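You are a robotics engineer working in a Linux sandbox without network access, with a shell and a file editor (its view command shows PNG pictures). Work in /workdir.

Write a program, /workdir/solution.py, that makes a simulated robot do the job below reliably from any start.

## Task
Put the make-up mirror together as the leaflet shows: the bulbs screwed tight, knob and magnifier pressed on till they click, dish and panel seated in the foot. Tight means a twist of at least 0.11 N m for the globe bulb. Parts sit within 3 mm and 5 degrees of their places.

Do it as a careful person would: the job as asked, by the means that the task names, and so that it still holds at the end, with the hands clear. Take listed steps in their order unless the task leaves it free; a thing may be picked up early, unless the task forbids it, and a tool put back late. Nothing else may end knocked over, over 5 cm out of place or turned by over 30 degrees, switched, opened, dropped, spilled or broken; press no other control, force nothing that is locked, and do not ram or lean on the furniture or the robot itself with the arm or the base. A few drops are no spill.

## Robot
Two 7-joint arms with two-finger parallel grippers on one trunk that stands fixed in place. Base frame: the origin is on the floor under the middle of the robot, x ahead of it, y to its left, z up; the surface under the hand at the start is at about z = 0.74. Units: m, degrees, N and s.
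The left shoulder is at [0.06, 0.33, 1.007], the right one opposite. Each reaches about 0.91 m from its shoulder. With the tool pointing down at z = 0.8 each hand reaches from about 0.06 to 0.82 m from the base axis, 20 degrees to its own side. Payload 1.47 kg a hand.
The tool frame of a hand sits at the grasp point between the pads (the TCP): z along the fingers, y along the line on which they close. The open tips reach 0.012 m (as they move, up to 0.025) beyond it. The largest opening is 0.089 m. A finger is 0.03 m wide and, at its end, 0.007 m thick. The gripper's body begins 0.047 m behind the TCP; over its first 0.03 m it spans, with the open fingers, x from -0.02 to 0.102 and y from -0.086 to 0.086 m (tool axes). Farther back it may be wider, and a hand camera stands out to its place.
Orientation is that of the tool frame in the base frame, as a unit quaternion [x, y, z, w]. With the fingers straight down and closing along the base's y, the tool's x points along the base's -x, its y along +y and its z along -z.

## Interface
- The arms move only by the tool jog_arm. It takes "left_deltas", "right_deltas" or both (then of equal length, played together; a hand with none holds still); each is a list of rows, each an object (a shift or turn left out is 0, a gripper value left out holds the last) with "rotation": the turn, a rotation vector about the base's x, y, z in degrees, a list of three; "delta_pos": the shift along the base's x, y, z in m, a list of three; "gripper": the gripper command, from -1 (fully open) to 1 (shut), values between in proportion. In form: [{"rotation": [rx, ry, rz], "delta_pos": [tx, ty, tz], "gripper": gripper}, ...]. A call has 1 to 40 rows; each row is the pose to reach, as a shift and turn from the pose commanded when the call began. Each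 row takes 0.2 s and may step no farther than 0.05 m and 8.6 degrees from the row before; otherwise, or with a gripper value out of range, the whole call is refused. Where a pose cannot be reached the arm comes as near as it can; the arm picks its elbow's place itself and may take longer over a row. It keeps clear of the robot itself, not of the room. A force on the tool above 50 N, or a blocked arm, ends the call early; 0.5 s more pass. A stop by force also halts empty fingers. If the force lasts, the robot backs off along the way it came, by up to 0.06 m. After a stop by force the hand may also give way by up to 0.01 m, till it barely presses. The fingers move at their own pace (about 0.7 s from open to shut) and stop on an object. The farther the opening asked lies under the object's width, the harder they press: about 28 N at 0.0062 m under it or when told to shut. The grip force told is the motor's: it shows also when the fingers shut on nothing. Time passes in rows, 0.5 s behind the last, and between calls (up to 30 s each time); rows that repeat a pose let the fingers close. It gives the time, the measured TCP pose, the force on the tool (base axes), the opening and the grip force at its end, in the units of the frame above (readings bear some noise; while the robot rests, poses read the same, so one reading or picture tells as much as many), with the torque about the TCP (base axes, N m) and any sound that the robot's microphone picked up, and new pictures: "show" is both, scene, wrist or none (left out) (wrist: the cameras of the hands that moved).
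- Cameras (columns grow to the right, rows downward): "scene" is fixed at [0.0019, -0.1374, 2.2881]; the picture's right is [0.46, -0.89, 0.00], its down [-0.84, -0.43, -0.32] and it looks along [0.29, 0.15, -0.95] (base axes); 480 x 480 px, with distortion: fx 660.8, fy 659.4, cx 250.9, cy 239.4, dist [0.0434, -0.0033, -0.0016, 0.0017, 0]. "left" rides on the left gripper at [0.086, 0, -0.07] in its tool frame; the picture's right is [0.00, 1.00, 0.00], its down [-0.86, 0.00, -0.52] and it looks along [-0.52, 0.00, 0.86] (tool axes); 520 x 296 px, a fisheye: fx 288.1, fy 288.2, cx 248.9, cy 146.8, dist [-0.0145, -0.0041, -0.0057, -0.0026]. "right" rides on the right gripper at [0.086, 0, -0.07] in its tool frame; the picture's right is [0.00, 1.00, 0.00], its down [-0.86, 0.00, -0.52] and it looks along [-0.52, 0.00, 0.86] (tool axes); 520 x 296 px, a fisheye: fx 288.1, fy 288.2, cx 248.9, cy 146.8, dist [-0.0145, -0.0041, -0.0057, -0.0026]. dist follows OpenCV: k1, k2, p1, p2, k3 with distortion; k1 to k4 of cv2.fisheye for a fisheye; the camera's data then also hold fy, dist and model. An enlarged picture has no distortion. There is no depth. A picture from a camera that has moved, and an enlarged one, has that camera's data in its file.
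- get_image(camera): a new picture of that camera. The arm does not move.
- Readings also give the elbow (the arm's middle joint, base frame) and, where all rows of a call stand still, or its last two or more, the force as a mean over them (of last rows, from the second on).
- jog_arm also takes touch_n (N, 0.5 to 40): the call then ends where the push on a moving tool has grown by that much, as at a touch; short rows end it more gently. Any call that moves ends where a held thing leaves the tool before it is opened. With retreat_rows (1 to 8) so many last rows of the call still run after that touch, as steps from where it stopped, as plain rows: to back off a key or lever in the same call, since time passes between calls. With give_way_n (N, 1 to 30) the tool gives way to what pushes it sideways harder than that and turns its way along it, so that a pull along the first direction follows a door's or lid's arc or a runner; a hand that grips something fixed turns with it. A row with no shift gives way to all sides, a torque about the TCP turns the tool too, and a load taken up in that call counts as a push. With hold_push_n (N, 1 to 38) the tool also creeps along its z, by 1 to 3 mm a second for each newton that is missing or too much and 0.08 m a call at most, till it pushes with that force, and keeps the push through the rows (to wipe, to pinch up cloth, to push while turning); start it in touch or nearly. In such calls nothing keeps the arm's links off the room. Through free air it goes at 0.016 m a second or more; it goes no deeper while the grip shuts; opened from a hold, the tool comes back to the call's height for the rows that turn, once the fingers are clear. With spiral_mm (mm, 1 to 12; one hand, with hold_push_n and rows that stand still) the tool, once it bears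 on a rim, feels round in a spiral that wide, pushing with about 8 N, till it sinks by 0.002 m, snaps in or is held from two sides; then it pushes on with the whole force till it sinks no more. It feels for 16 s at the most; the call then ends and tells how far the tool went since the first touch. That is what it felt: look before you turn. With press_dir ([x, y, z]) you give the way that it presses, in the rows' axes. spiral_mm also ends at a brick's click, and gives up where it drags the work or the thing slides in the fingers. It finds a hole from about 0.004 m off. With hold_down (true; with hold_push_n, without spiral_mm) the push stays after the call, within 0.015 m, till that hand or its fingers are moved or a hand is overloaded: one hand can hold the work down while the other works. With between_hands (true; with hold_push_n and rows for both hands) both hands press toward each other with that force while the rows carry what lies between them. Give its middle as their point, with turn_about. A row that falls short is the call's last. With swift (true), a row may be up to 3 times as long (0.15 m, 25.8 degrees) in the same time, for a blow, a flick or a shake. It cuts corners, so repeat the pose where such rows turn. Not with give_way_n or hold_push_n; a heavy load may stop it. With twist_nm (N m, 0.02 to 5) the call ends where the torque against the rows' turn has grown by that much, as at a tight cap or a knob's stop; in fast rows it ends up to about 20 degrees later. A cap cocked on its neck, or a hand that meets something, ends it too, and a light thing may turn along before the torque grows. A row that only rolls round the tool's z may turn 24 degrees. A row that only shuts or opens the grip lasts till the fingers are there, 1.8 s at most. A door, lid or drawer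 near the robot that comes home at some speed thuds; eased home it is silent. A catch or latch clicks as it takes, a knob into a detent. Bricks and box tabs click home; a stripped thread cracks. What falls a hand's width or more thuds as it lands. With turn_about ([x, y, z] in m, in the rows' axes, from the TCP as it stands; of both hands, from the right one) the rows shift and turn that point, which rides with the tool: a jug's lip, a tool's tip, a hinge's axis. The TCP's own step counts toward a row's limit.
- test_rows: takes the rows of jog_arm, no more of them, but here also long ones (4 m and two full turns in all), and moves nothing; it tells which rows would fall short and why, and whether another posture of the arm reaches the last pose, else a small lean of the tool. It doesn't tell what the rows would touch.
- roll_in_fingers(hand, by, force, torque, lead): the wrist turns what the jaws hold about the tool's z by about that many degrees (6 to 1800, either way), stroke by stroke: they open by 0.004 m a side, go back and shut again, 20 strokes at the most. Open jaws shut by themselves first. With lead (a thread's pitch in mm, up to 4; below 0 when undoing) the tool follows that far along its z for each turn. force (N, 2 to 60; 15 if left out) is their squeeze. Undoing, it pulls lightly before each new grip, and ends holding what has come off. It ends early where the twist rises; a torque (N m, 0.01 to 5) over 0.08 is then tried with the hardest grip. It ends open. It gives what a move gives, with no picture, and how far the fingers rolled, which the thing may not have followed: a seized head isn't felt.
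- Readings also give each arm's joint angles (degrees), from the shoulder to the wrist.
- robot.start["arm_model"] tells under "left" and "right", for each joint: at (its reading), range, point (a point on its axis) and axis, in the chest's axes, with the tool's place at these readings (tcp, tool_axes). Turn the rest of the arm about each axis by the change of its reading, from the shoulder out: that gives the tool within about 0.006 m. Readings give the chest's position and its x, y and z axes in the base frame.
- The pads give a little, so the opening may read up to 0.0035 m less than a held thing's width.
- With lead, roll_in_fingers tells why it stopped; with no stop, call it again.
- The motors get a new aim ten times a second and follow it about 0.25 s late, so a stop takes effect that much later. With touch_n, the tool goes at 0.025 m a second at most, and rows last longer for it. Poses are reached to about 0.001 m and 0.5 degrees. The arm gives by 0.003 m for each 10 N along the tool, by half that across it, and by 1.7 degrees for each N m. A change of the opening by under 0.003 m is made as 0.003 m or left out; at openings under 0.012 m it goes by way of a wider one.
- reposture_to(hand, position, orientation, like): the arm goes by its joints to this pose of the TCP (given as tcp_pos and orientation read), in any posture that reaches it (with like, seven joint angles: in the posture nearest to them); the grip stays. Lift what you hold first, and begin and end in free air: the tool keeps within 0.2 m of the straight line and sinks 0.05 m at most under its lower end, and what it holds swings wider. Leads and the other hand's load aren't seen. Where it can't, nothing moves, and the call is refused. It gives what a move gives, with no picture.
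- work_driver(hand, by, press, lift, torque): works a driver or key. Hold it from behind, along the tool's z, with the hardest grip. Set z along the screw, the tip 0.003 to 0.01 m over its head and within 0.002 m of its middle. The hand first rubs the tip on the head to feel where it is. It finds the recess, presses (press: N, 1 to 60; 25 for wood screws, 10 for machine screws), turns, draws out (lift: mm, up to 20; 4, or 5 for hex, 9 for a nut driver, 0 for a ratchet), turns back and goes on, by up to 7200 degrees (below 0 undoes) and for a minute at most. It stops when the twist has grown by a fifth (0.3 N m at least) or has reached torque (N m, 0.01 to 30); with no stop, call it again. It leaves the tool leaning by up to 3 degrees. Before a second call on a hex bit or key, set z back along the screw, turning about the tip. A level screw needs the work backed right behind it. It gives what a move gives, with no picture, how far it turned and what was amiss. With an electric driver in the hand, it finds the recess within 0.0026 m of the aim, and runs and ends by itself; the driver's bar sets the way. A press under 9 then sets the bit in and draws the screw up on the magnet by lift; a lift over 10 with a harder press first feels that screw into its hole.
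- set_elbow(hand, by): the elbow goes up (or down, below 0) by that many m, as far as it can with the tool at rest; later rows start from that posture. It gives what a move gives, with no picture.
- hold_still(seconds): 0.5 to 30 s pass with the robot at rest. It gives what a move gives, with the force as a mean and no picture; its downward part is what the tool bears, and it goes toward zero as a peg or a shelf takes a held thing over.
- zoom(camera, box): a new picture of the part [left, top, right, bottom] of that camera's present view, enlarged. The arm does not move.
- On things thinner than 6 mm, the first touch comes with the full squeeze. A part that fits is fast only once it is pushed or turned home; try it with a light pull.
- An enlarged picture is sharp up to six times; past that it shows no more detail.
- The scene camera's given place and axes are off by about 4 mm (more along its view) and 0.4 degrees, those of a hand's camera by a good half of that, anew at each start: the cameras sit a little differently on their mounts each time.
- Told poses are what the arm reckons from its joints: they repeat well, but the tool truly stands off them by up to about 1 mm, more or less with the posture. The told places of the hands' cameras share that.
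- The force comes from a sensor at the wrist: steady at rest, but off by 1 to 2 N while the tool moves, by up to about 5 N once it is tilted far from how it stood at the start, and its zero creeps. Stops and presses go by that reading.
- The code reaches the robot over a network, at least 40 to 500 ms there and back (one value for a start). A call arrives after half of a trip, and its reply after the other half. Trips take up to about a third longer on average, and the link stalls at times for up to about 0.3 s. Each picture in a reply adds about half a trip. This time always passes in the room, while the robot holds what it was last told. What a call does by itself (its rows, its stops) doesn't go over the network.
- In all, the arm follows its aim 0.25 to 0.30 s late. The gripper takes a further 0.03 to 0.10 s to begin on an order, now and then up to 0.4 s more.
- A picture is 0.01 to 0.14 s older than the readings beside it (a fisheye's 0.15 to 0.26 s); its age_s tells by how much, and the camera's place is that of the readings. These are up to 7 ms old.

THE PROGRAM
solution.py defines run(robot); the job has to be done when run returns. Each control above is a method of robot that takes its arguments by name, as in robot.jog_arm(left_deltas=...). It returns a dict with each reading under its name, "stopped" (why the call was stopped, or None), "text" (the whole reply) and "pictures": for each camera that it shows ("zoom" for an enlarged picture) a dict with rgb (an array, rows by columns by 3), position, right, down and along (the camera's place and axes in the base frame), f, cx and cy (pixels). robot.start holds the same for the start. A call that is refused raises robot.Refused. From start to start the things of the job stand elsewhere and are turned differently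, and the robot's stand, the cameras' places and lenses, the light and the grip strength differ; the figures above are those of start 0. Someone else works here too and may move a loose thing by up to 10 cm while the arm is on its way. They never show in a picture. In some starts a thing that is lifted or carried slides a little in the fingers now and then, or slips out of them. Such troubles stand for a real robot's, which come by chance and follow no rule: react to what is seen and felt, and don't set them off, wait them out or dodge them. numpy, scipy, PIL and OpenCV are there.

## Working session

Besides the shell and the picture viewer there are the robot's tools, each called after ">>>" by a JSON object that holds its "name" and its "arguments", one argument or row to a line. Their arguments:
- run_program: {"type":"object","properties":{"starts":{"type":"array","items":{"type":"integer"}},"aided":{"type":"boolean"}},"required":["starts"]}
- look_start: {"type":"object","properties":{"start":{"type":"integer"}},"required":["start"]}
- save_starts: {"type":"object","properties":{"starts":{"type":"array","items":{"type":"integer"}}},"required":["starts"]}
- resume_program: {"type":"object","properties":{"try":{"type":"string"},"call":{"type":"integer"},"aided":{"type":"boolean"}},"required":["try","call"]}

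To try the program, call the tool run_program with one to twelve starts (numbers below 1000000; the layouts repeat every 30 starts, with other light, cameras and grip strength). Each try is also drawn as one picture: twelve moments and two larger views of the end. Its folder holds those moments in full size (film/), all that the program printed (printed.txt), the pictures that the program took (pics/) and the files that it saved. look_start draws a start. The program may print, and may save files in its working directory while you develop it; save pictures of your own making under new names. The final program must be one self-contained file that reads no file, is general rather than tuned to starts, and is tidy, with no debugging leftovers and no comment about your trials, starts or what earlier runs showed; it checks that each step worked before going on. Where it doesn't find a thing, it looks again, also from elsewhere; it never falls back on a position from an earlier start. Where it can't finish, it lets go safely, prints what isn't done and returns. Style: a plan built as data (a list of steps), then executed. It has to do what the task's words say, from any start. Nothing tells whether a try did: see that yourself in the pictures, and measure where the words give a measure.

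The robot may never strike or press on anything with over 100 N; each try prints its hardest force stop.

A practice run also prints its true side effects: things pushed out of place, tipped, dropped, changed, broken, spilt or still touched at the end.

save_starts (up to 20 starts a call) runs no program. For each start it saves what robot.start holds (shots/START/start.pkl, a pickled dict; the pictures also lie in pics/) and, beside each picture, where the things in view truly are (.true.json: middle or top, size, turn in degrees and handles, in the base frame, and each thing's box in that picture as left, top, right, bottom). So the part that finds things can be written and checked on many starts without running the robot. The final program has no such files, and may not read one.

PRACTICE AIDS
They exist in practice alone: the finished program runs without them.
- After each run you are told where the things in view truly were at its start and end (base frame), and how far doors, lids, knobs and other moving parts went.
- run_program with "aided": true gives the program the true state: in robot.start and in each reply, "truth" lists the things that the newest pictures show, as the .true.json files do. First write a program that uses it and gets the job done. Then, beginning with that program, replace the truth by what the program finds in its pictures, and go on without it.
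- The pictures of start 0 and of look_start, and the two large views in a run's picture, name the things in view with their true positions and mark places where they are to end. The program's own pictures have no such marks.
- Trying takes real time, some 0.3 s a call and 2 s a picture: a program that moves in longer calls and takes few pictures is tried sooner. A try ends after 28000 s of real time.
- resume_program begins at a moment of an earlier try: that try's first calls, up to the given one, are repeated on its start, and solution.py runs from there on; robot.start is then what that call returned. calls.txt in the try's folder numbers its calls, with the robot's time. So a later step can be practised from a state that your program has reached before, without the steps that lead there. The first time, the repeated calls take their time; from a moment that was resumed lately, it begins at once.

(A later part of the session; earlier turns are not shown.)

View /workdir/dev/sheet0.png

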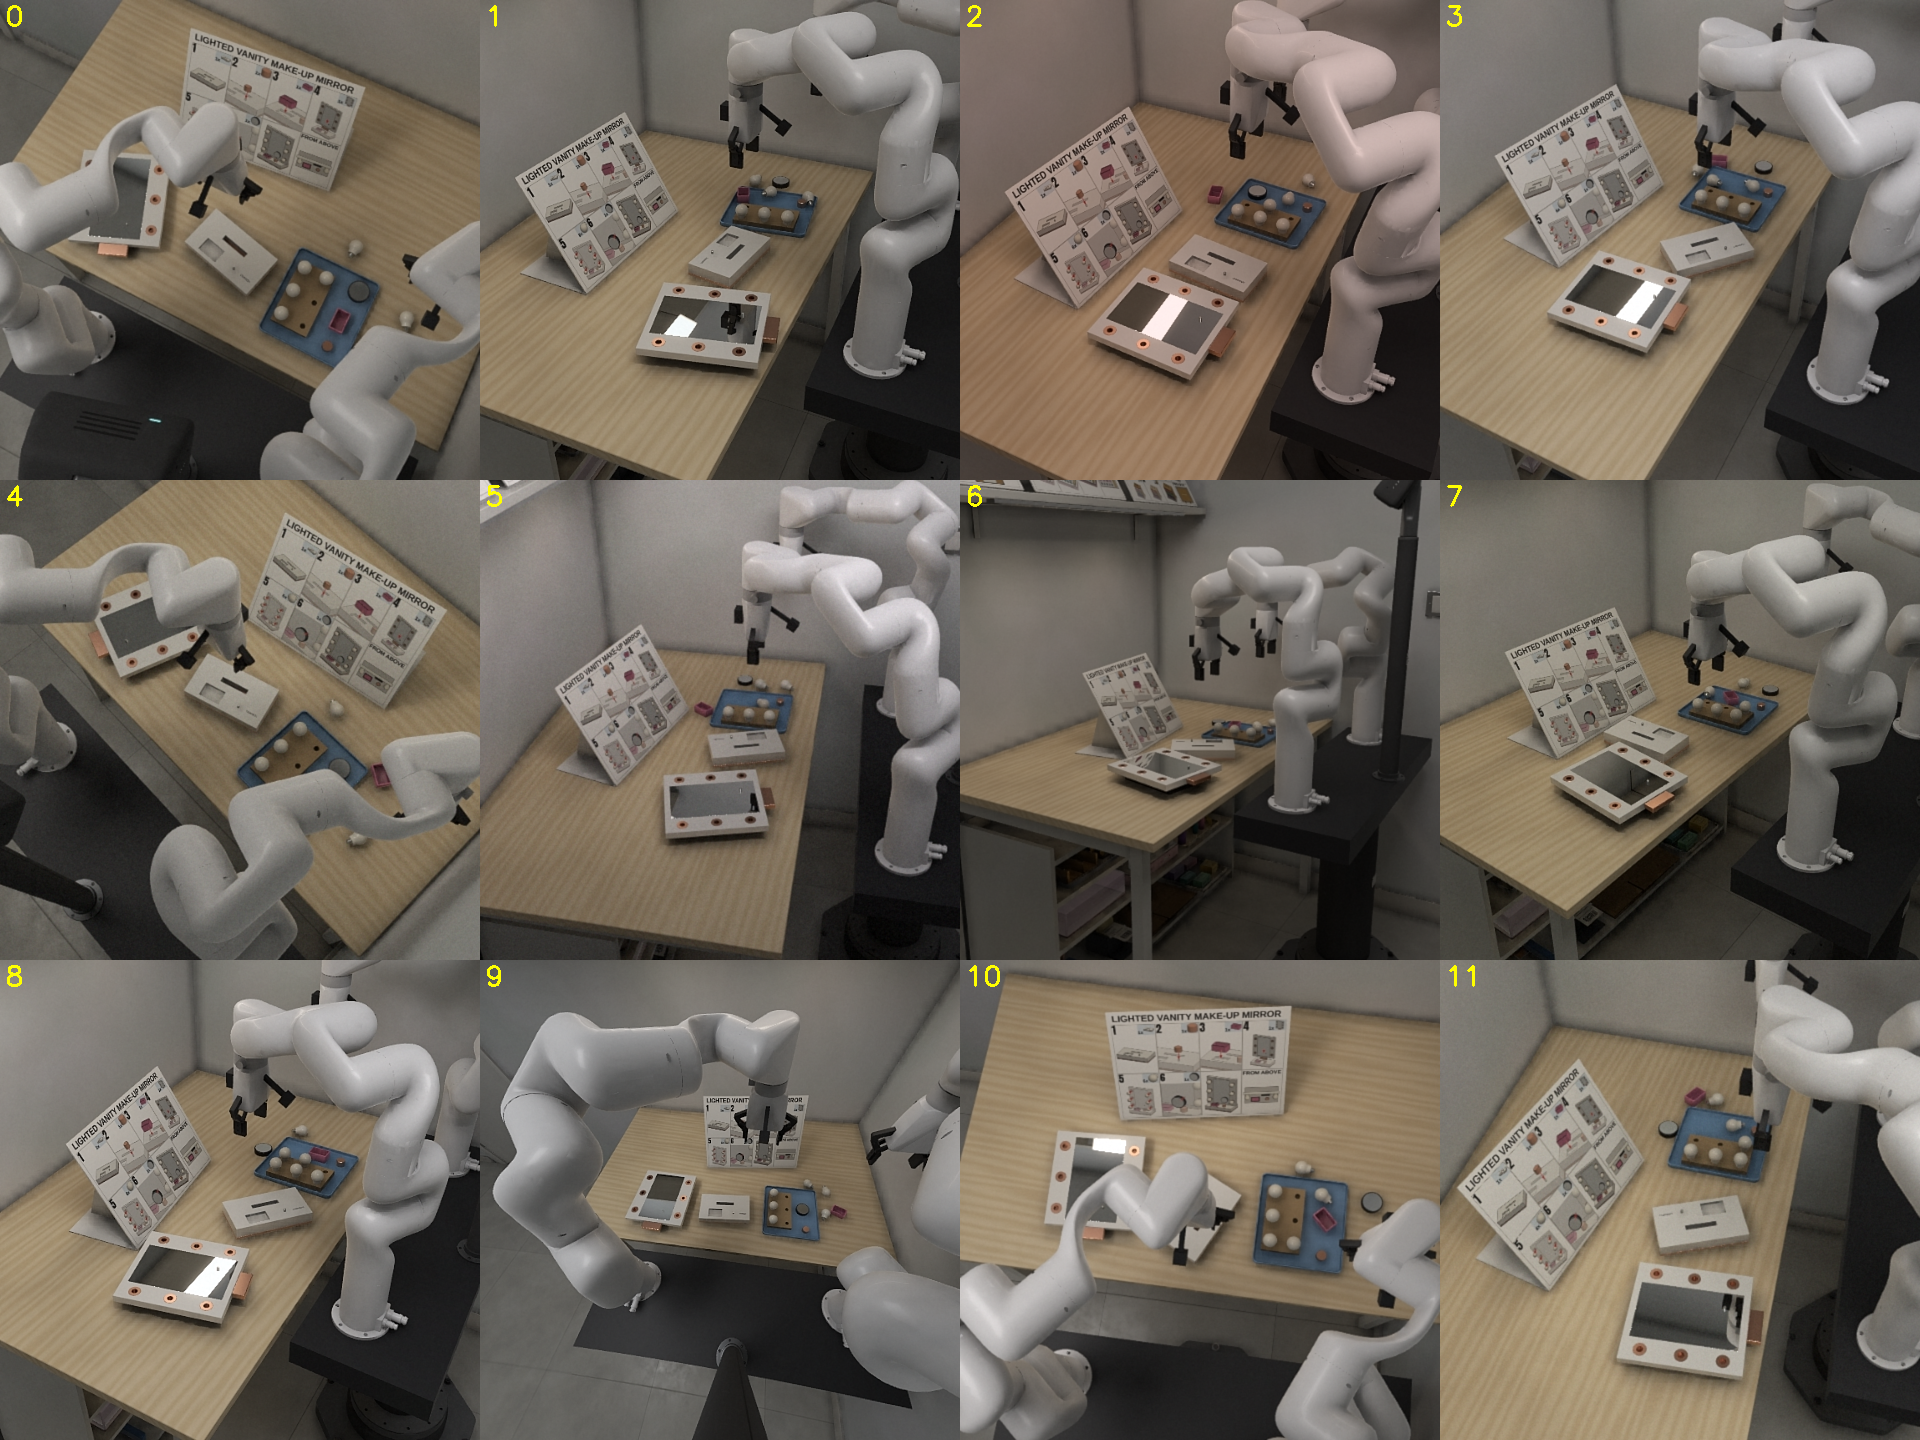

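View /workdir/dev/sheet12.png

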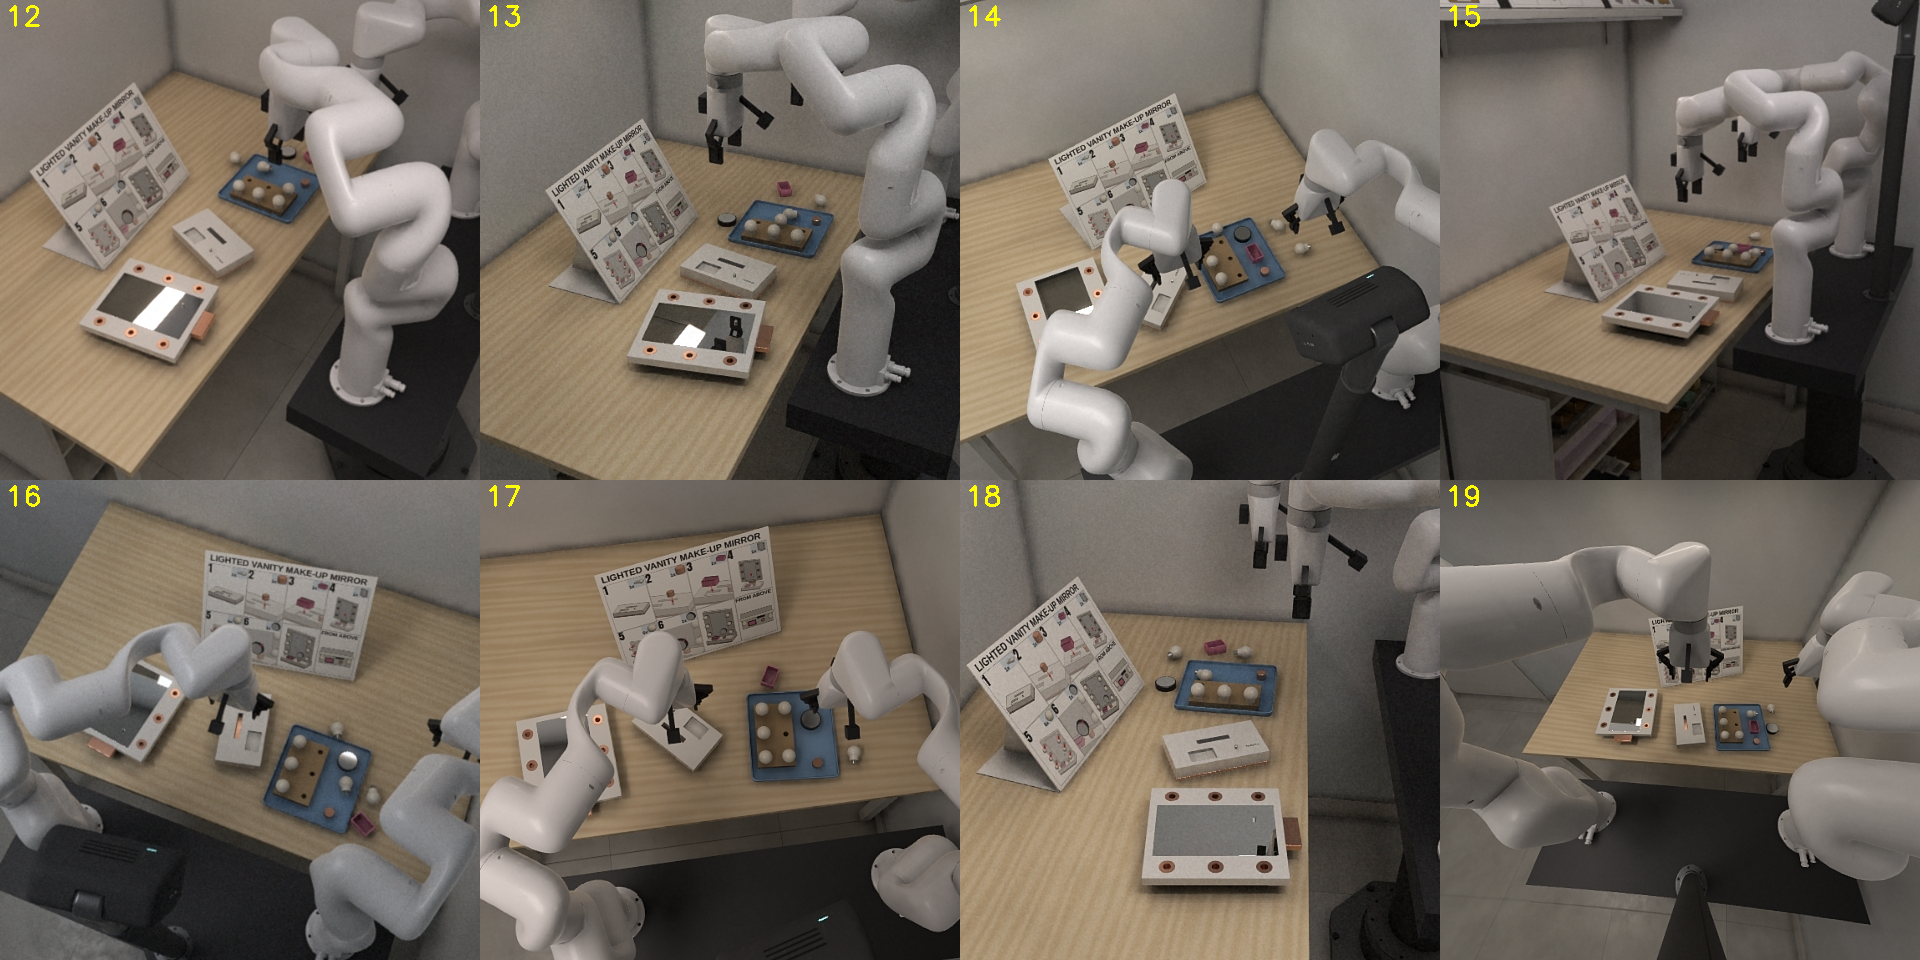

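```bash
cd /workdir; cat > dev/base.py <<'E'
import numpy as np, cv2, pickle, time
from scipy.spatial.transform import Rotation as Rot
def rot(axis,deg): return Rot.from_rotvec(np.radians(deg)*np.asarray(axis,float)/np.linalg.norm(axis)).as_matrix()
DOWN=np.diag([-1.,1,-1])
def down(yaw=0): return rot([0,0,1],yaw)@DOWN
class R:
    def __init__(s,robot):
        s.r=robot; s.last=robot.start; s.n=0
        s.cmd={h:s.pose(h) for h in('left','right')}
    def pose(s,h): return np.array(s.last[h+'_tcp_pos']),Rot.from_quat(s.last[h+'_orientation']).as_matrix()
    def call(s,name,**k):
        r=getattr(s.r,name)(**k)
        if 'left_tcp_pos' in r: s.last=r
        return r
    def move(s,h,p,Rm=None,grip=None,step=0.04,astep=8,**k):
        p0,R0=s.cmd[h]; p=np.array(p,float)
        if Rm is None: Rm=R0
        rv=Rot.from_matrix(Rm@R0.T).as_rotvec(degrees=True); d=p-p0
        n=int(max(1,np.ceil(np.linalg.norm(d)/step),np.ceil(np.linalg.norm(rv)/astep)))
        rows=[{'delta_pos':list(d*i/n),'rotation':list(rv*i/n)} for i in range(1,n+1)]
        if grip is not None:
            for r in rows:r['gripper']=grip
        r=s.call('jog_arm',**{h+'_deltas':rows},**k)
        s.cmd[h]=(p,Rm) if not r['stopped'] else s.pose(h)
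        if r['stopped'] or np.linalg.norm(s.pose(h)[0]-p)>0.003: print('MOVE',h,p,r['text'])
        return r
    def save(s,name,pic):
        cv2.imwrite(name+'.png',pic['rgb'][:,:,::-1]); pickle.dump(pic,open(name+'.pkl','wb'))
    def shot(s,h,name):
        r=s.call('get_image',camera=h); s.save(name,r['pictures'][h]); return r
    def zoom(s,h,box,name):
        r=s.call('zoom',camera=h,box=[int(b) for b in box]); s.save(name,r['pictures']['zoom']); return r
CAM=np.array([0.086,0,-0.07])
def look_pose(target,dist,Rm):
    along=Rm@np.array([-0.516,0,0.8565])
    return np.array(target)-dist*along-Rm@CAM
E
cat dev/base.py > solution.py; cat >> solution.py <<'E'
def run(robot):
    a=R(robot)
    print(robot.start.get('truth'))
    Rm=rot([0,1,0],-30)@DOWN
    a.move('left',look_pose([0.72,0.2,0.88],0.33,Rm),Rm)
    r=a.shot('left','leaf'); print(r['text'])
    r=a.zoom('left',[90,20,410,280],'leafz'); print(r['text'],{k:(v if k!='rgb' else v.shape) for k,v in r['pictures']['zoom'].items()})
    for i in range(4):
        for j in range(2):
            x=100+i*75; y=50+j*100
            a.zoom('left',[x-15,y-10,x+90,y+110],f'leaf{j}{i}')
    Rm=rot([0,1,0],15)@DOWN
    a.move('left',look_pose([0.395,0.127,0.784],0.25,Rm),Rm)
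    a.shot('left','foot'); a.zoom('left',[120,40,380,260],'footz')
    a.move('left',look_pose([0.377,0.424,0.795],0.33,Rm),Rm)
    a.shot('left','panel'); a.zoom('left',[100,0,400,296],'panelz')
    a.move('right',look_pose([0.39,-0.15,0.76],0.33,Rm),Rm)
    a.shot('right','tray'); a.zoom('right',[100,0,400,296],'trayz')
E
```

```text
(no output)
```

>>> {"name": "run_program", "arguments": {
  "starts": [0],
  "aided": true
}}

```text
start 0: the program ran to its end; ended at 11 s after 20 calls; force stops 0; side effects: none; picture: runs/003_start0/film.png
truly, at the start (base frame, m): mirror foot middle [0.395, 0.127, 0.762], turned -104.0 degrees; mirror panel middle [0.377, 0.424, 0.782], turned -68.0 degrees; pink ring dish middle [0.362, -0.177, 0.756], turned 0.0 degrees; globe bulb middle [0.312, -0.049, 0.771], turned 90.0 degrees; globe bulb middle [0.374, -0.049, 0.771], turned 90.0 degrees; globe bulb middle [0.436, -0.049, 0.771], turned 90.0 degrees; globe bulb middle [0.539, -0.135, 0.756], turned 175.0 degrees; globe bulb middle [0.433, -0.317, 0.756], turned -161.0 degrees; globe bulb middle [0.436, -0.106, 0.771], turned 90.0 degrees; dimmer knob middle [0.296, -0.177, 0.752], turned 90.0 degrees; round magnifier middle [0.449, -0.189, 0.751], turned -53.0 degrees; mirror leaflet middle [0.73, 0.202, 0.873], turned -85.0 degrees; blue parts tray middle [0.374, -0.121, 0.749], turned -90.0 degrees; foam mirror rest middle [0.39, 0.43, 0.755], turned -68.0 degrees
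truly, at the end (base frame, m): mirror foot middle [0.395, 0.127, 0.762], turned -104.0 degrees; mirror panel middle [0.377, 0.424, 0.782], turned -68.0 degrees; pink ring dish middle [0.362, -0.177, 0.756], turned 0.0 degrees; globe bulb middle [0.312, -0.049, 0.771], turned 90.0 degrees; globe bulb middle [0.374, -0.049, 0.771], turned 90.0 degrees; globe bulb middle [0.436, -0.049, 0.771], turned 90.0 degrees; globe bulb middle [0.539, -0.135, 0.756], turned 175.0 degrees; globe bulb middle [0.433, -0.317, 0.756], turned -161.0 degrees; globe bulb middle [0.436, -0.106, 0.771], turned 90.0 degrees; dimmer knob middle [0.296, -0.177, 0.752], turned 90.0 degrees; round magnifier middle [0.449, -0.189, 0.751], turned -53.0 degrees; blue parts tray middle [0.374, -0.121, 0.749], turned -90.0 degrees
[{'name': 'mirror foot', 'centre': [0.395, 0.127, 0.762], 'size': [0.2, 0.114, 0.044], 'yaw': -104.0, 'tilt': 0, 'foot_top_z': [0.74, 0.784]}, {'name': 'mirror panel', 'centre': [0.377, 0.424, 0.782], 'size': [0.22, 0.268, 0.025], 'yaw': -68.0, 'tilt': 0, 'foot_top_z': [0.77, 0.795]}, {'name': 'pink ring dish', 'centre': [0.362, -0.177, 0.756], 'size': [0.052, 0.034, 0.024], 'yaw': 0.0, 'tilt': 0, 'foot_top_z': [0.744, 0.768]}, {'name': 'globe bulb', 'centre': [0.312, -0.049, 0.771], 'size': [0.033, 0.033, 0.049], 'yaw': 90.0, 'tilt': 0, 'foot_top_z': [0.747, 0.796]}, {'name': 'globe bulb', 'centre': [0.374, -0.049, 0.771], 'size': [0.033, 0.033, 0.049], 'yaw': 90.0, 'tilt': 0, 'foot_top_z': [0.747, 0.796]}, {'name': 'globe bulb', 'centre': [0.436, -0.049, 0.771], 'size': [0.033, 0.033, 0.049], 'yaw': 90.0, 'tilt': 0, 'foot_top_z': [0.747, 0.796]}, {'name': 'globe bulb', 'centre': [0.539, -0.135, 0.756], 'size': [0.033, 0.033, 0.049], 'yaw': 175.0, 'tilt': 90, 'foot_top_z':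 [0.74, 0.773]}, {'name': 'globe bulb', 'centre': [0.433, -0.317, 0.756], 'size': [0.033, 0.033, 0.049], 'yaw': -161.0, 'tilt': 90, 'foot_top_z': [0.74, 0.773]}, {'name': 'globe bulb', 'centre': [0.436, -0.106, 0.771], 'size': [0.033, 0.033, 0.049], 'yaw': 90.0, 'tilt': 0, 'foot_top_z': [0.747, 0.796]}, {'name': 'dimmer knob', 'centre': [0.296, -0.177, 0.752], 'size': [0.025, 0.025, 0.017], 'yaw': 90.0, 'tilt': 0, 'foot_top_z': [0.744, 0.761]}, {'name': 'round magnifier', 'centre': [0.449, -0.189, 0.751], 'size': [0.052, 0.052, 0.014], 'yaw': -53.0, 'tilt': 0, 'foot_top_z': [0.744, 0.758]}, {'name': 'mirror leaflet', 'centre': [0.73, 0.202, 0.873], 'size': [0.42, 0.193, 0.265], 'yaw': -85.0, 'tilt': 0, 'foot_top_z': [0.74, 1.005]}, {'name': 'blue parts tray', 'centre': [0.374, -0.121, 0.749], 'size': [0.215, 0.23, 0.018], 'yaw': -90.0, 'tilt': 0, 'foot_top_z': [0.74, 0.758]}, {'name': 'foam mirror rest', 'centre': [0.39, 0.43, 0.755], 'size': [0.14, 0.18, 0.03], 'yaw': -68.0, 'tilt': 0, 'foot_top_z': [0.74, 0.77]}]
taken
1.31 times; it has an f, cx and cy of its own {'position': array([0.4309, 0.1994, 1.0405]), 'right': array([-1.3e-03,  1.0e+00,  7.0e-04]), 'down': array([0.4859, 0.    , 0.8741]), 'along': array([ 0.8741,  0.0014, -0.4859]), 'f': 378.1, 'cx': 257.5, 'cy': 253.6, 'age_s': 0.235, 'rgb': (520, 520, 3)}
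```

```bash
cd /workdir; ls -R runs/003_start0; cat runs/003_start0/calls.txt
```

```text
runs/003_start0:
calls.txt
film
film.png
foot.pkl
foot.png
footz.pkl
footz.png
leaf.pkl
leaf.png
leaf00.pkl
leaf00.png
leaf01.pkl
leaf01.png
leaf02.pkl
leaf02.png
leaf03.pkl
leaf03.png
leaf10.pkl
leaf10.png
leaf11.pkl
leaf11.png
leaf12.pkl
leaf12.png
leaf13.pkl
leaf13.png
leafz.pkl
leafz.png
panel.pkl
panel.png
panelz.pkl
panelz.png
pics
printed.txt
solution.py
tray.pkl
tray.png
trayz.pkl
trayz.png

runs/003_start0/film:
00_0s.png
01_0s.png
02_6s.png
03_6s.png
04_6s.png
05_6s.png
06_11s.png
07_11s.png
08_11s.png
09_11s.png
10_11s.png
11_11s.png

runs/003_start0/pics:
000_left.json
000_left.png
000_right.json
000_right.png
000_scene.json
000_scene.png
002_left.json
002_left.png
003_zoom.json
003_zoom.png
004_zoom.json
004_zoom.png
005_zoom.json
005_zoom.png
006_zoom.json
006_zoom.png
007_zoom.json
007_zoom.png
008_zoom.json
008_zoom.png
009_zoom.json
009_zoom.png
010_zoom.json
010_zoom.png
011_zoom.json
011_zoom.png
014_left.json
014_left.png
015_zoom.json
015_zoom.png
017_left.json
017_left.png
018_zoom.json
018_zoom.png
020_right.json
020_right.png
021_zoom.json
021_zoom.png
1 1.4 s jog_arm
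2 1.6 s get_image
3 1.8 s zoom
4 2.0 s zoom
5 2.3 s zoom
6 2.5 s zoom
7 2.7 s zoom
8 3.0 s zoom
9 3.2 s zoom
10 3.4 s zoom
11 3.6 s zoom
12 5.6 s jog_arm
13 5.8 s get_image
14 6.0 s zoom
15 8.3 s jog_arm
16 8.5 s get_image
17 8.7 s zoom
18 10.5 s jog_arm
19 10.6 s get_image
20 10.8 s zoom
```

View /workdir/runs/003_start0/film.png

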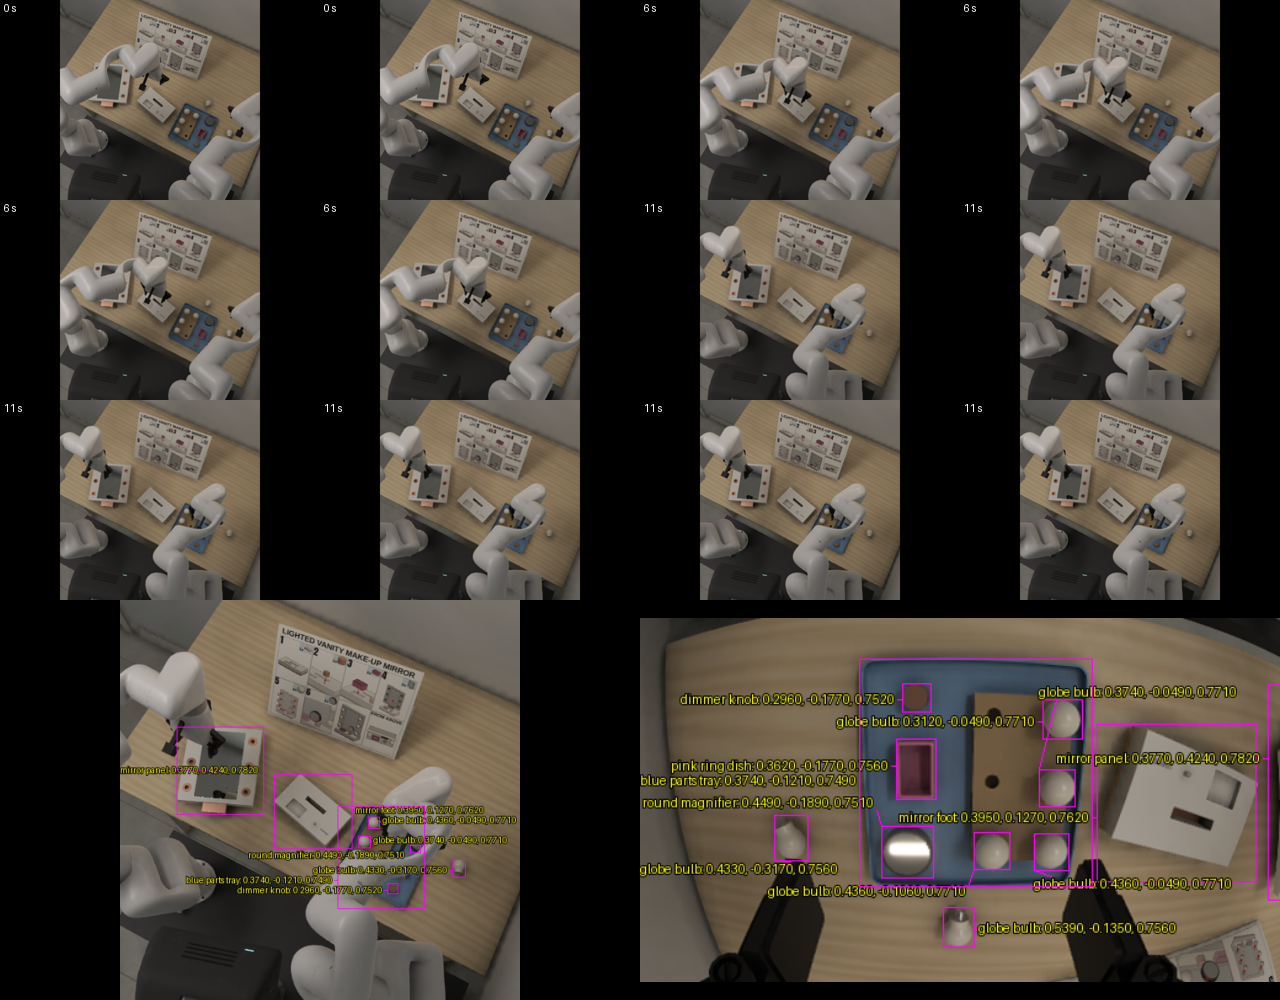

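```bash
cd /workdir/runs/003_start0; python3 -c "
import cv2,numpy as np
L=lambda n:cv2.imread(n+'.png')
a=np.vstack([np.hstack([L(f'leaf{j}{i}') for i in range(4)]) for j in range(2)])
cv2.imwrite('/workdir/dev/leaf.png',a[::-1,::-1])
cv2.imwrite('/workdir/dev/z.png',np.hstack([L(n)[::-1,::-1] for n in ['leafz','footz','panelz','trayz']]))
"
```

```text
(no output)
```

View /workdir/dev/leaf.png

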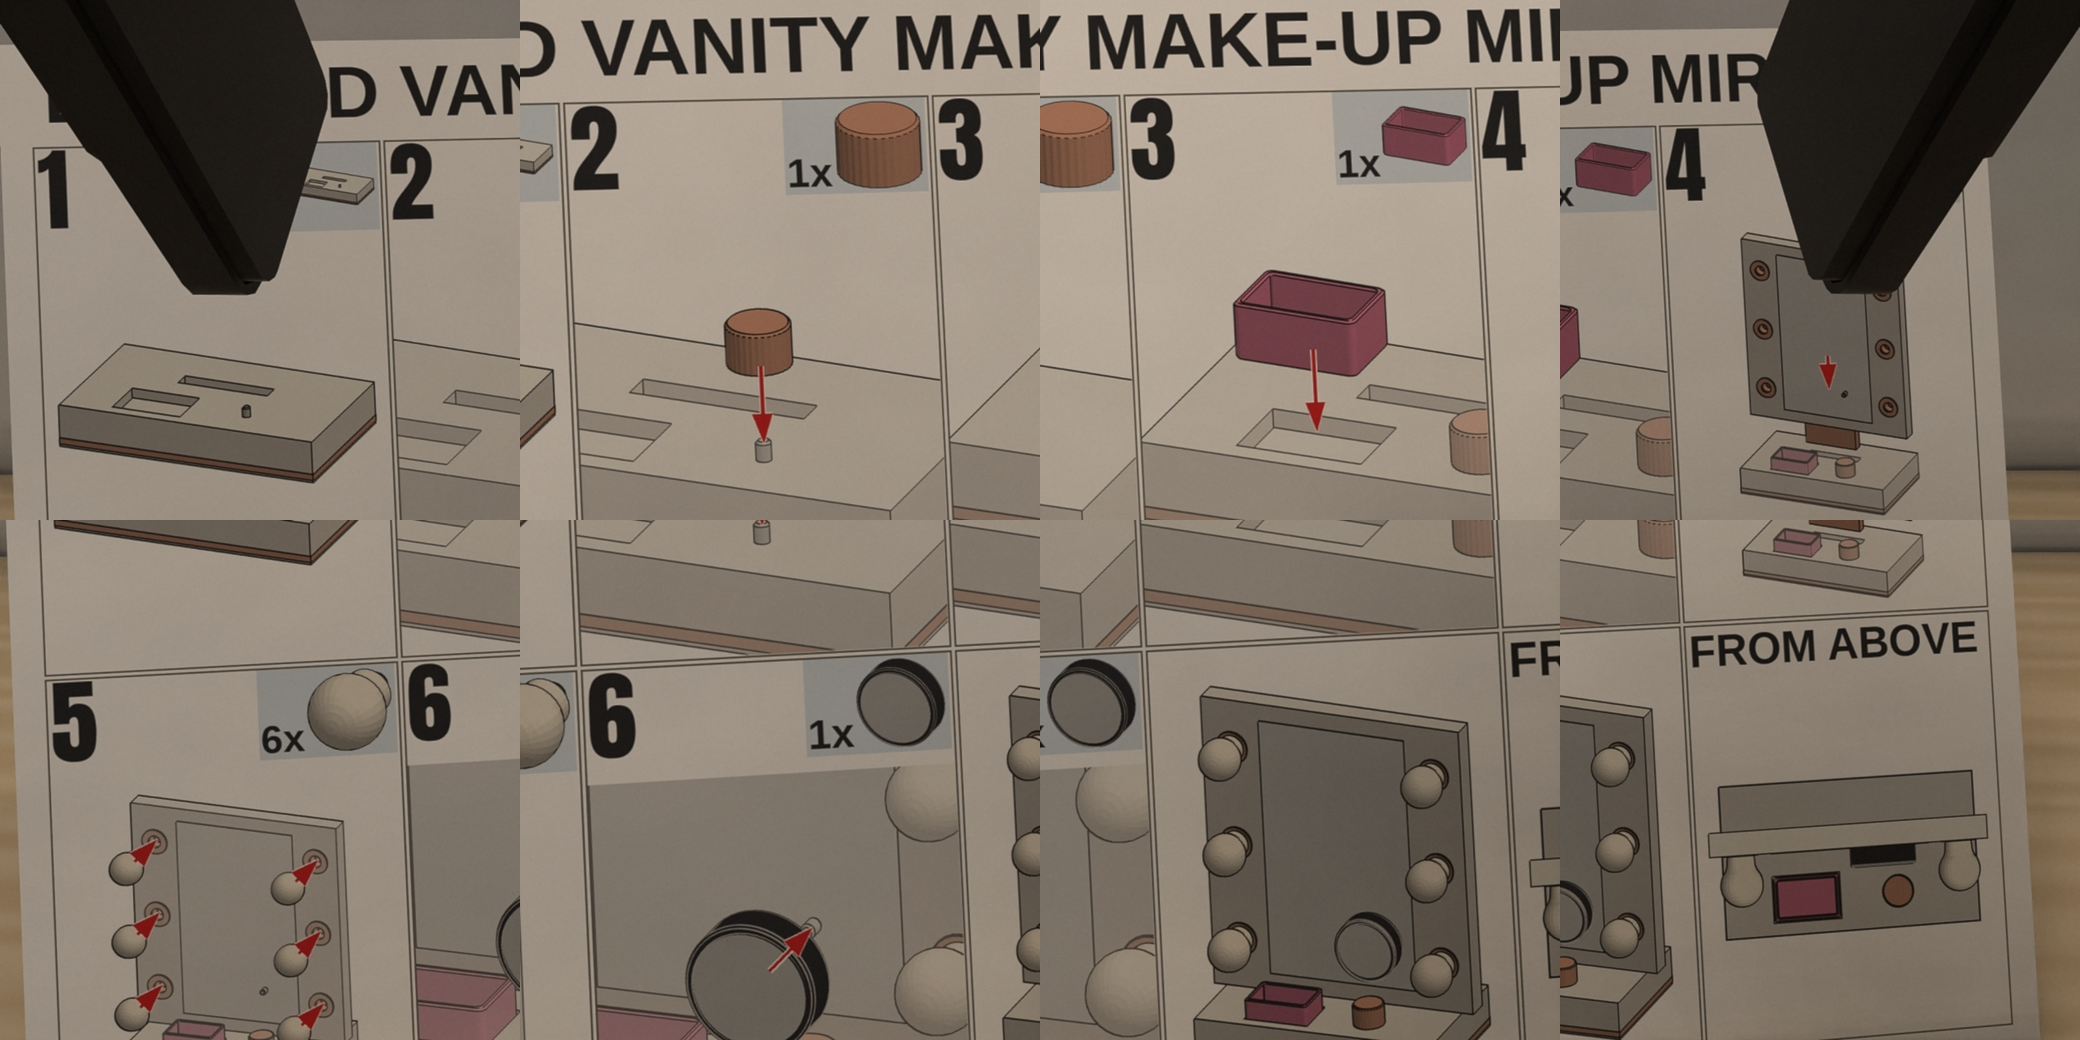

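View /workdir/dev/z.png

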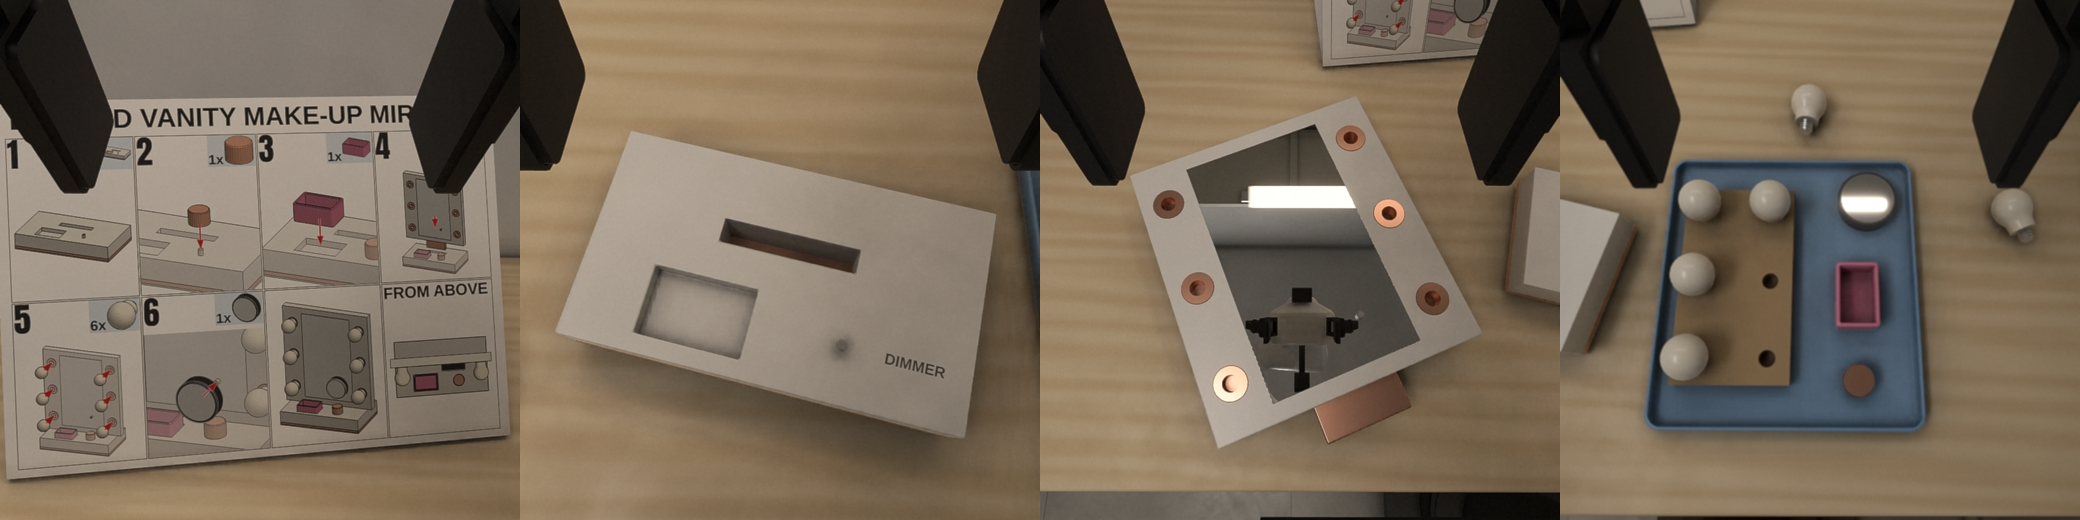

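```bash
cd /workdir; cat >> dev/base.py <<'E'
def project(pic,P):
    P=np.atleast_2d(P)-pic['position']
    x,y,z=P@pic['right'],P@pic['down'],P@pic['along']
    if pic.get('model')=='fisheye':
        r=np.hypot(x,y); t=np.arctan2(r,z); k=pic['dist']
        td=t*(1+k[0]*t**2+k[1]*t**4+k[2]*t**6+k[3]*t**8); s=td/np.maximum(r,1e-9)
        return np.c_[pic['cx']+pic['f']*x*s,pic['cy']+pic['fy']*y*s]
    return np.c_[pic['cx']+pic['f']*x/z,pic['cy']+pic['f']*y/z]
def zoom_on(a,h,pt,rad,name):
    p,Rm=a.pose(h)
    pic=dict(a.r.start['pictures'][h]); pic.update(position=p+Rm@CAM,right=Rm@[0,1,0],down=Rm@[-0.8565,0,-0.516],along=Rm@[-0.516,0,0.8565])
    u=project(pic,pt)[0]; w=rad/np.linalg.norm(pt-pic['position'])*pic['f']
    return a.zoom(h,[max(0,u[0]-w),max(0,u[1]-w),min(520,u[0]+w),min(296,u[1]+w)],name)
def tilt(az,t,roll=0):
    return rot([0,0,1],az)@rot([0,1,0],-t)@DOWN@rot([0,0,1],roll)
E
cat dev/base.py > solution.py; cat >> solution.py <<'E'
def run(robot):
    a=R(robot)
    F=np.array([0.395,0.127,0.775]); P=np.array([0.377,0.424,0.786])
    a.move('right',[0.4,-0.45,1.05])
    for i,(az,t) in enumerate([(0,-25),(0,10),(70,-10),(-70,-10),(-130,-20),(-20,30)]):
        Rm=tilt(az,t)
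        a.move('left',look_pose(F,0.27,Rm),Rm)
        zoom_on(a,'left',F,0.125,f'foot{i}')
        zoom_on(a,'left',F+[-0.03,-0.03,0],0.03,f'shaft{i}')
        zoom_on(a,'left',F+[0,0.02,0],0.06,f'slot{i}')
    for i,(az,t) in enumerate([(-20,30),(0,-25),(-70,10),(-130,-10),(40,-10)]):
        Rm=tilt(az,t)
        a.move('left',look_pose(P,0.34,Rm),Rm)
        zoom_on(a,'left',P,0.17,f'panel{i}')
        zoom_on(a,'left',P+[-0.06,-0.07,0],0.07,f'peg{i}')
    a.move('left',[0.4,0.4,1.05],DOWN)
    for i,(az,t) in enumerate([(0,-25),(0,25),(70,10),(-70,-10)]):
        Rm=tilt(az,t)
        T=np.array([0.39,-0.17,0.76])
        a.move('right',look_pose(T,0.27,Rm),Rm)
        zoom_on(a,'right',T,0.14,f'tray{i}')
        for n,p in dict(dish=[0.362,-0.177,0.756],knob=[0.296,-0.177,0.752],mag=[0.449,-0.189,0.751],b1=[0.539,-0.135,0.756],b2=[0.433,-0.317,0.756],b3=[0.436,-0.106,0.771],hole=[0.374,-0.106,0.76]).items():
            try: zoom_on(a,'right',np.array(p),0.035,f'{n}{i}')
            except Exception as e: print(n,e)
    a.move('right',[0.4,-0.15,1.0],tilt(0,0))
    Rm=tilt(-90,59)
    a.move('left',look_pose([0.4,-0.15,1.08],0.42,Rm),Rm)
    for g in (-1,0.25,1):
      for yaw in (90,0):
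        r=a.move('right',[0.4,-0.15,1.0],tilt(yaw,0),grip=g); r=a.call('hold_still',seconds=1); print(g,r['text'])
        zoom_on(a,'left',np.array([0.4,-0.15,1.12]),0.18,f'grip{g}_{yaw}')
        zoom_on(a,'left',np.array([0.4,-0.15,1.04]),0.09,f'gripz{g}_{yaw}')
        pickle.dump(a.pose('right'),open(f'grippose{g}_{yaw}.pkl','wb'))
E
```

```text
(no output)
```

>>> {"name": "run_program", "arguments": {
  "starts": [0],
  "aided": true
}}

```text
start 0: the program crashed; ended at 29 s after 34 calls; force stops 1, the hardest at 74 N; side effects: none; picture: runs/004_start0/film.png
truly, at the start (base frame, m): mirror foot middle [0.395, 0.127, 0.762], turned -104.0 degrees; mirror panel middle [0.377, 0.424, 0.782], turned -68.0 degrees; pink ring dish middle [0.362, -0.177, 0.756], turned 0.0 degrees; globe bulb middle [0.312, -0.049, 0.771], turned 90.0 degrees; globe bulb middle [0.374, -0.049, 0.771], turned 90.0 degrees; globe bulb middle [0.436, -0.049, 0.771], turned 90.0 degrees; globe bulb middle [0.539, -0.135, 0.756], turned 175.0 degrees; globe bulb middle [0.433, -0.317, 0.756], turned -161.0 degrees; globe bulb middle [0.436, -0.106, 0.771], turned 90.0 degrees; dimmer knob middle [0.296, -0.177, 0.752], turned 90.0 degrees; round magnifier middle [0.449, -0.189, 0.751], turned -53.0 degrees; mirror leaflet middle [0.73, 0.202, 0.873], turned -85.0 degrees; blue parts tray middle [0.374, -0.121, 0.749], turned -90.0 degrees; foam mirror rest middle [0.39, 0.43, 0.755], turned -68.0 degrees
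truly, at the end (base frame, m): mirror foot middle [0.395, 0.127, 0.762], turned -104.0 degrees; mirror panel middle [0.377, 0.424, 0.782], turned -68.0 degrees; pink ring dish middle [0.362, -0.177, 0.756], turned 0.0 degrees; globe bulb middle [0.312, -0.049, 0.771], turned 90.0 degrees; globe bulb middle [0.374, -0.049, 0.771], turned 90.0 degrees; globe bulb middle [0.436, -0.049, 0.771], turned 90.0 degrees; globe bulb middle [0.539, -0.135, 0.756], turned 175.0 degrees; globe bulb middle [0.433, -0.317, 0.756], turned -161.0 degrees; globe bulb middle [0.436, -0.106, 0.771], turned 90.0 degrees; dimmer knob middle [0.296, -0.177, 0.752], turned 90.0 degrees; round magnifier middle [0.449, -0.189, 0.751], turned -53.0 degrees; mirror leaflet middle [0.73, 0.202, 0.873], turned -85.0 degrees; blue parts tray middle [0.374, -0.121, 0.749], turned -90.0 degrees
3042, 0.4619, 1.1141]
right_tcp_pos: [0.4055, -0.4192, 1.0515]
right_orientation: [-0.015, 0.999, -0.031, 0.0]
right_wrist_force: [-0.2, 5.7, 1.6]
right_torque: [-0.53, -0.02, -0.04]
right_width: 0.084
right_finger_force: 0.0
right_joint angles: [-55.2, -30.8, 33.6, 126.7, 13.5, 78.3, 150.4]
right_elbow: [0.0201, -0.2209, 1.2811]
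left joints allow a turn about the tool's z of: [90.0, -310.0]
chest position: [0.0, 0.0002, 1.0069]
chest axes: [[1.0, 0.0, 0.0], [0.0, 1.0, -0.0002], [0.0, 0.0002, 1.0]]
stops so far: 1, the hardest at 74 N
MOVE left [0.33373653 0.5428654  0.98831823] clock: 28.1
left_tcp_pos: [0.4238, 0.238, 0.9528]
left_orientation: [0.428, 0.895, -0.123, 0.005]
left_wrist_force: [-0.1, -0.4, 0.2]
left_torque: [0.06, -0.04, 0.0]
left_width: 0.0888
left_finger_force: 0.1
left_joint angles: [112.7, -96.9, -58.9, 127.8, -64.0, 109.3, -164.2]
left_elbow: [0.215, 0.5839, 0.9982]
right_tcp_pos: [0.4055, -0.4192, 1.0515]
right_orientation: [-0.015, 0.999, -0.031, 0.0]
right_wrist_force: [-0.9, 5.6, 1.5]
right_torque: [-0.54, -0.08, -0.08]
right_width: 0.084
right_finger_force: 0.0
right_joint angles: [-55.2, -30.8, 33.6, 126.7, 13.5, 78.4, 150.4]
right_elbow: [0.0201, -0.2209, 1.2811]
left joints allow a turn about the tool's z of: [10.0, -360.0]
chest position: [-0.0001, 0.0002, 1.0069]
chest axes: [[1.0, 0.0001, 0.0001], [-0.0001, 1.0, -0.0002], [-0.0001, 0.0002, 1.0]]
stops so far: 1, the hardest at 74 N
Traceback (most recent call last):
  File "solution.py", line 66, in run
    zoom_on(a,'left',P+[-0.06,-0.07,0],0.07,f'peg{i}')
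    ~~~~~~~^^^^^^^^^^^^^^^^^^^^^^^^^^^^^^^^^^^^^^^^^^^
  File "solution.py", line 49, in zoom_on
    return a.zoom(h,[max(0,u[0]-w),max(0,u[1]-w),min(520,u[0]+w),min(296,u[1]+w)],name)
           ~~~~~~^^^^^^^^^^^^^^^^^^^^^^^^^^^^^^^^^^^^^^^^^^^^^^^^^^^^^^^^^^^^^^^^^^^^^^
  File "solution.py", line 32, in zoom
    r=s.call('zoom',camera=h,box=[int(b) for b in box]); s.save(name,r['pictures']['zoom']); return r
  File "solution.py", line 12, in call
    r=getattr(s.r,name)(**k)
Refused: -30 is not a number from 0 to 296
```

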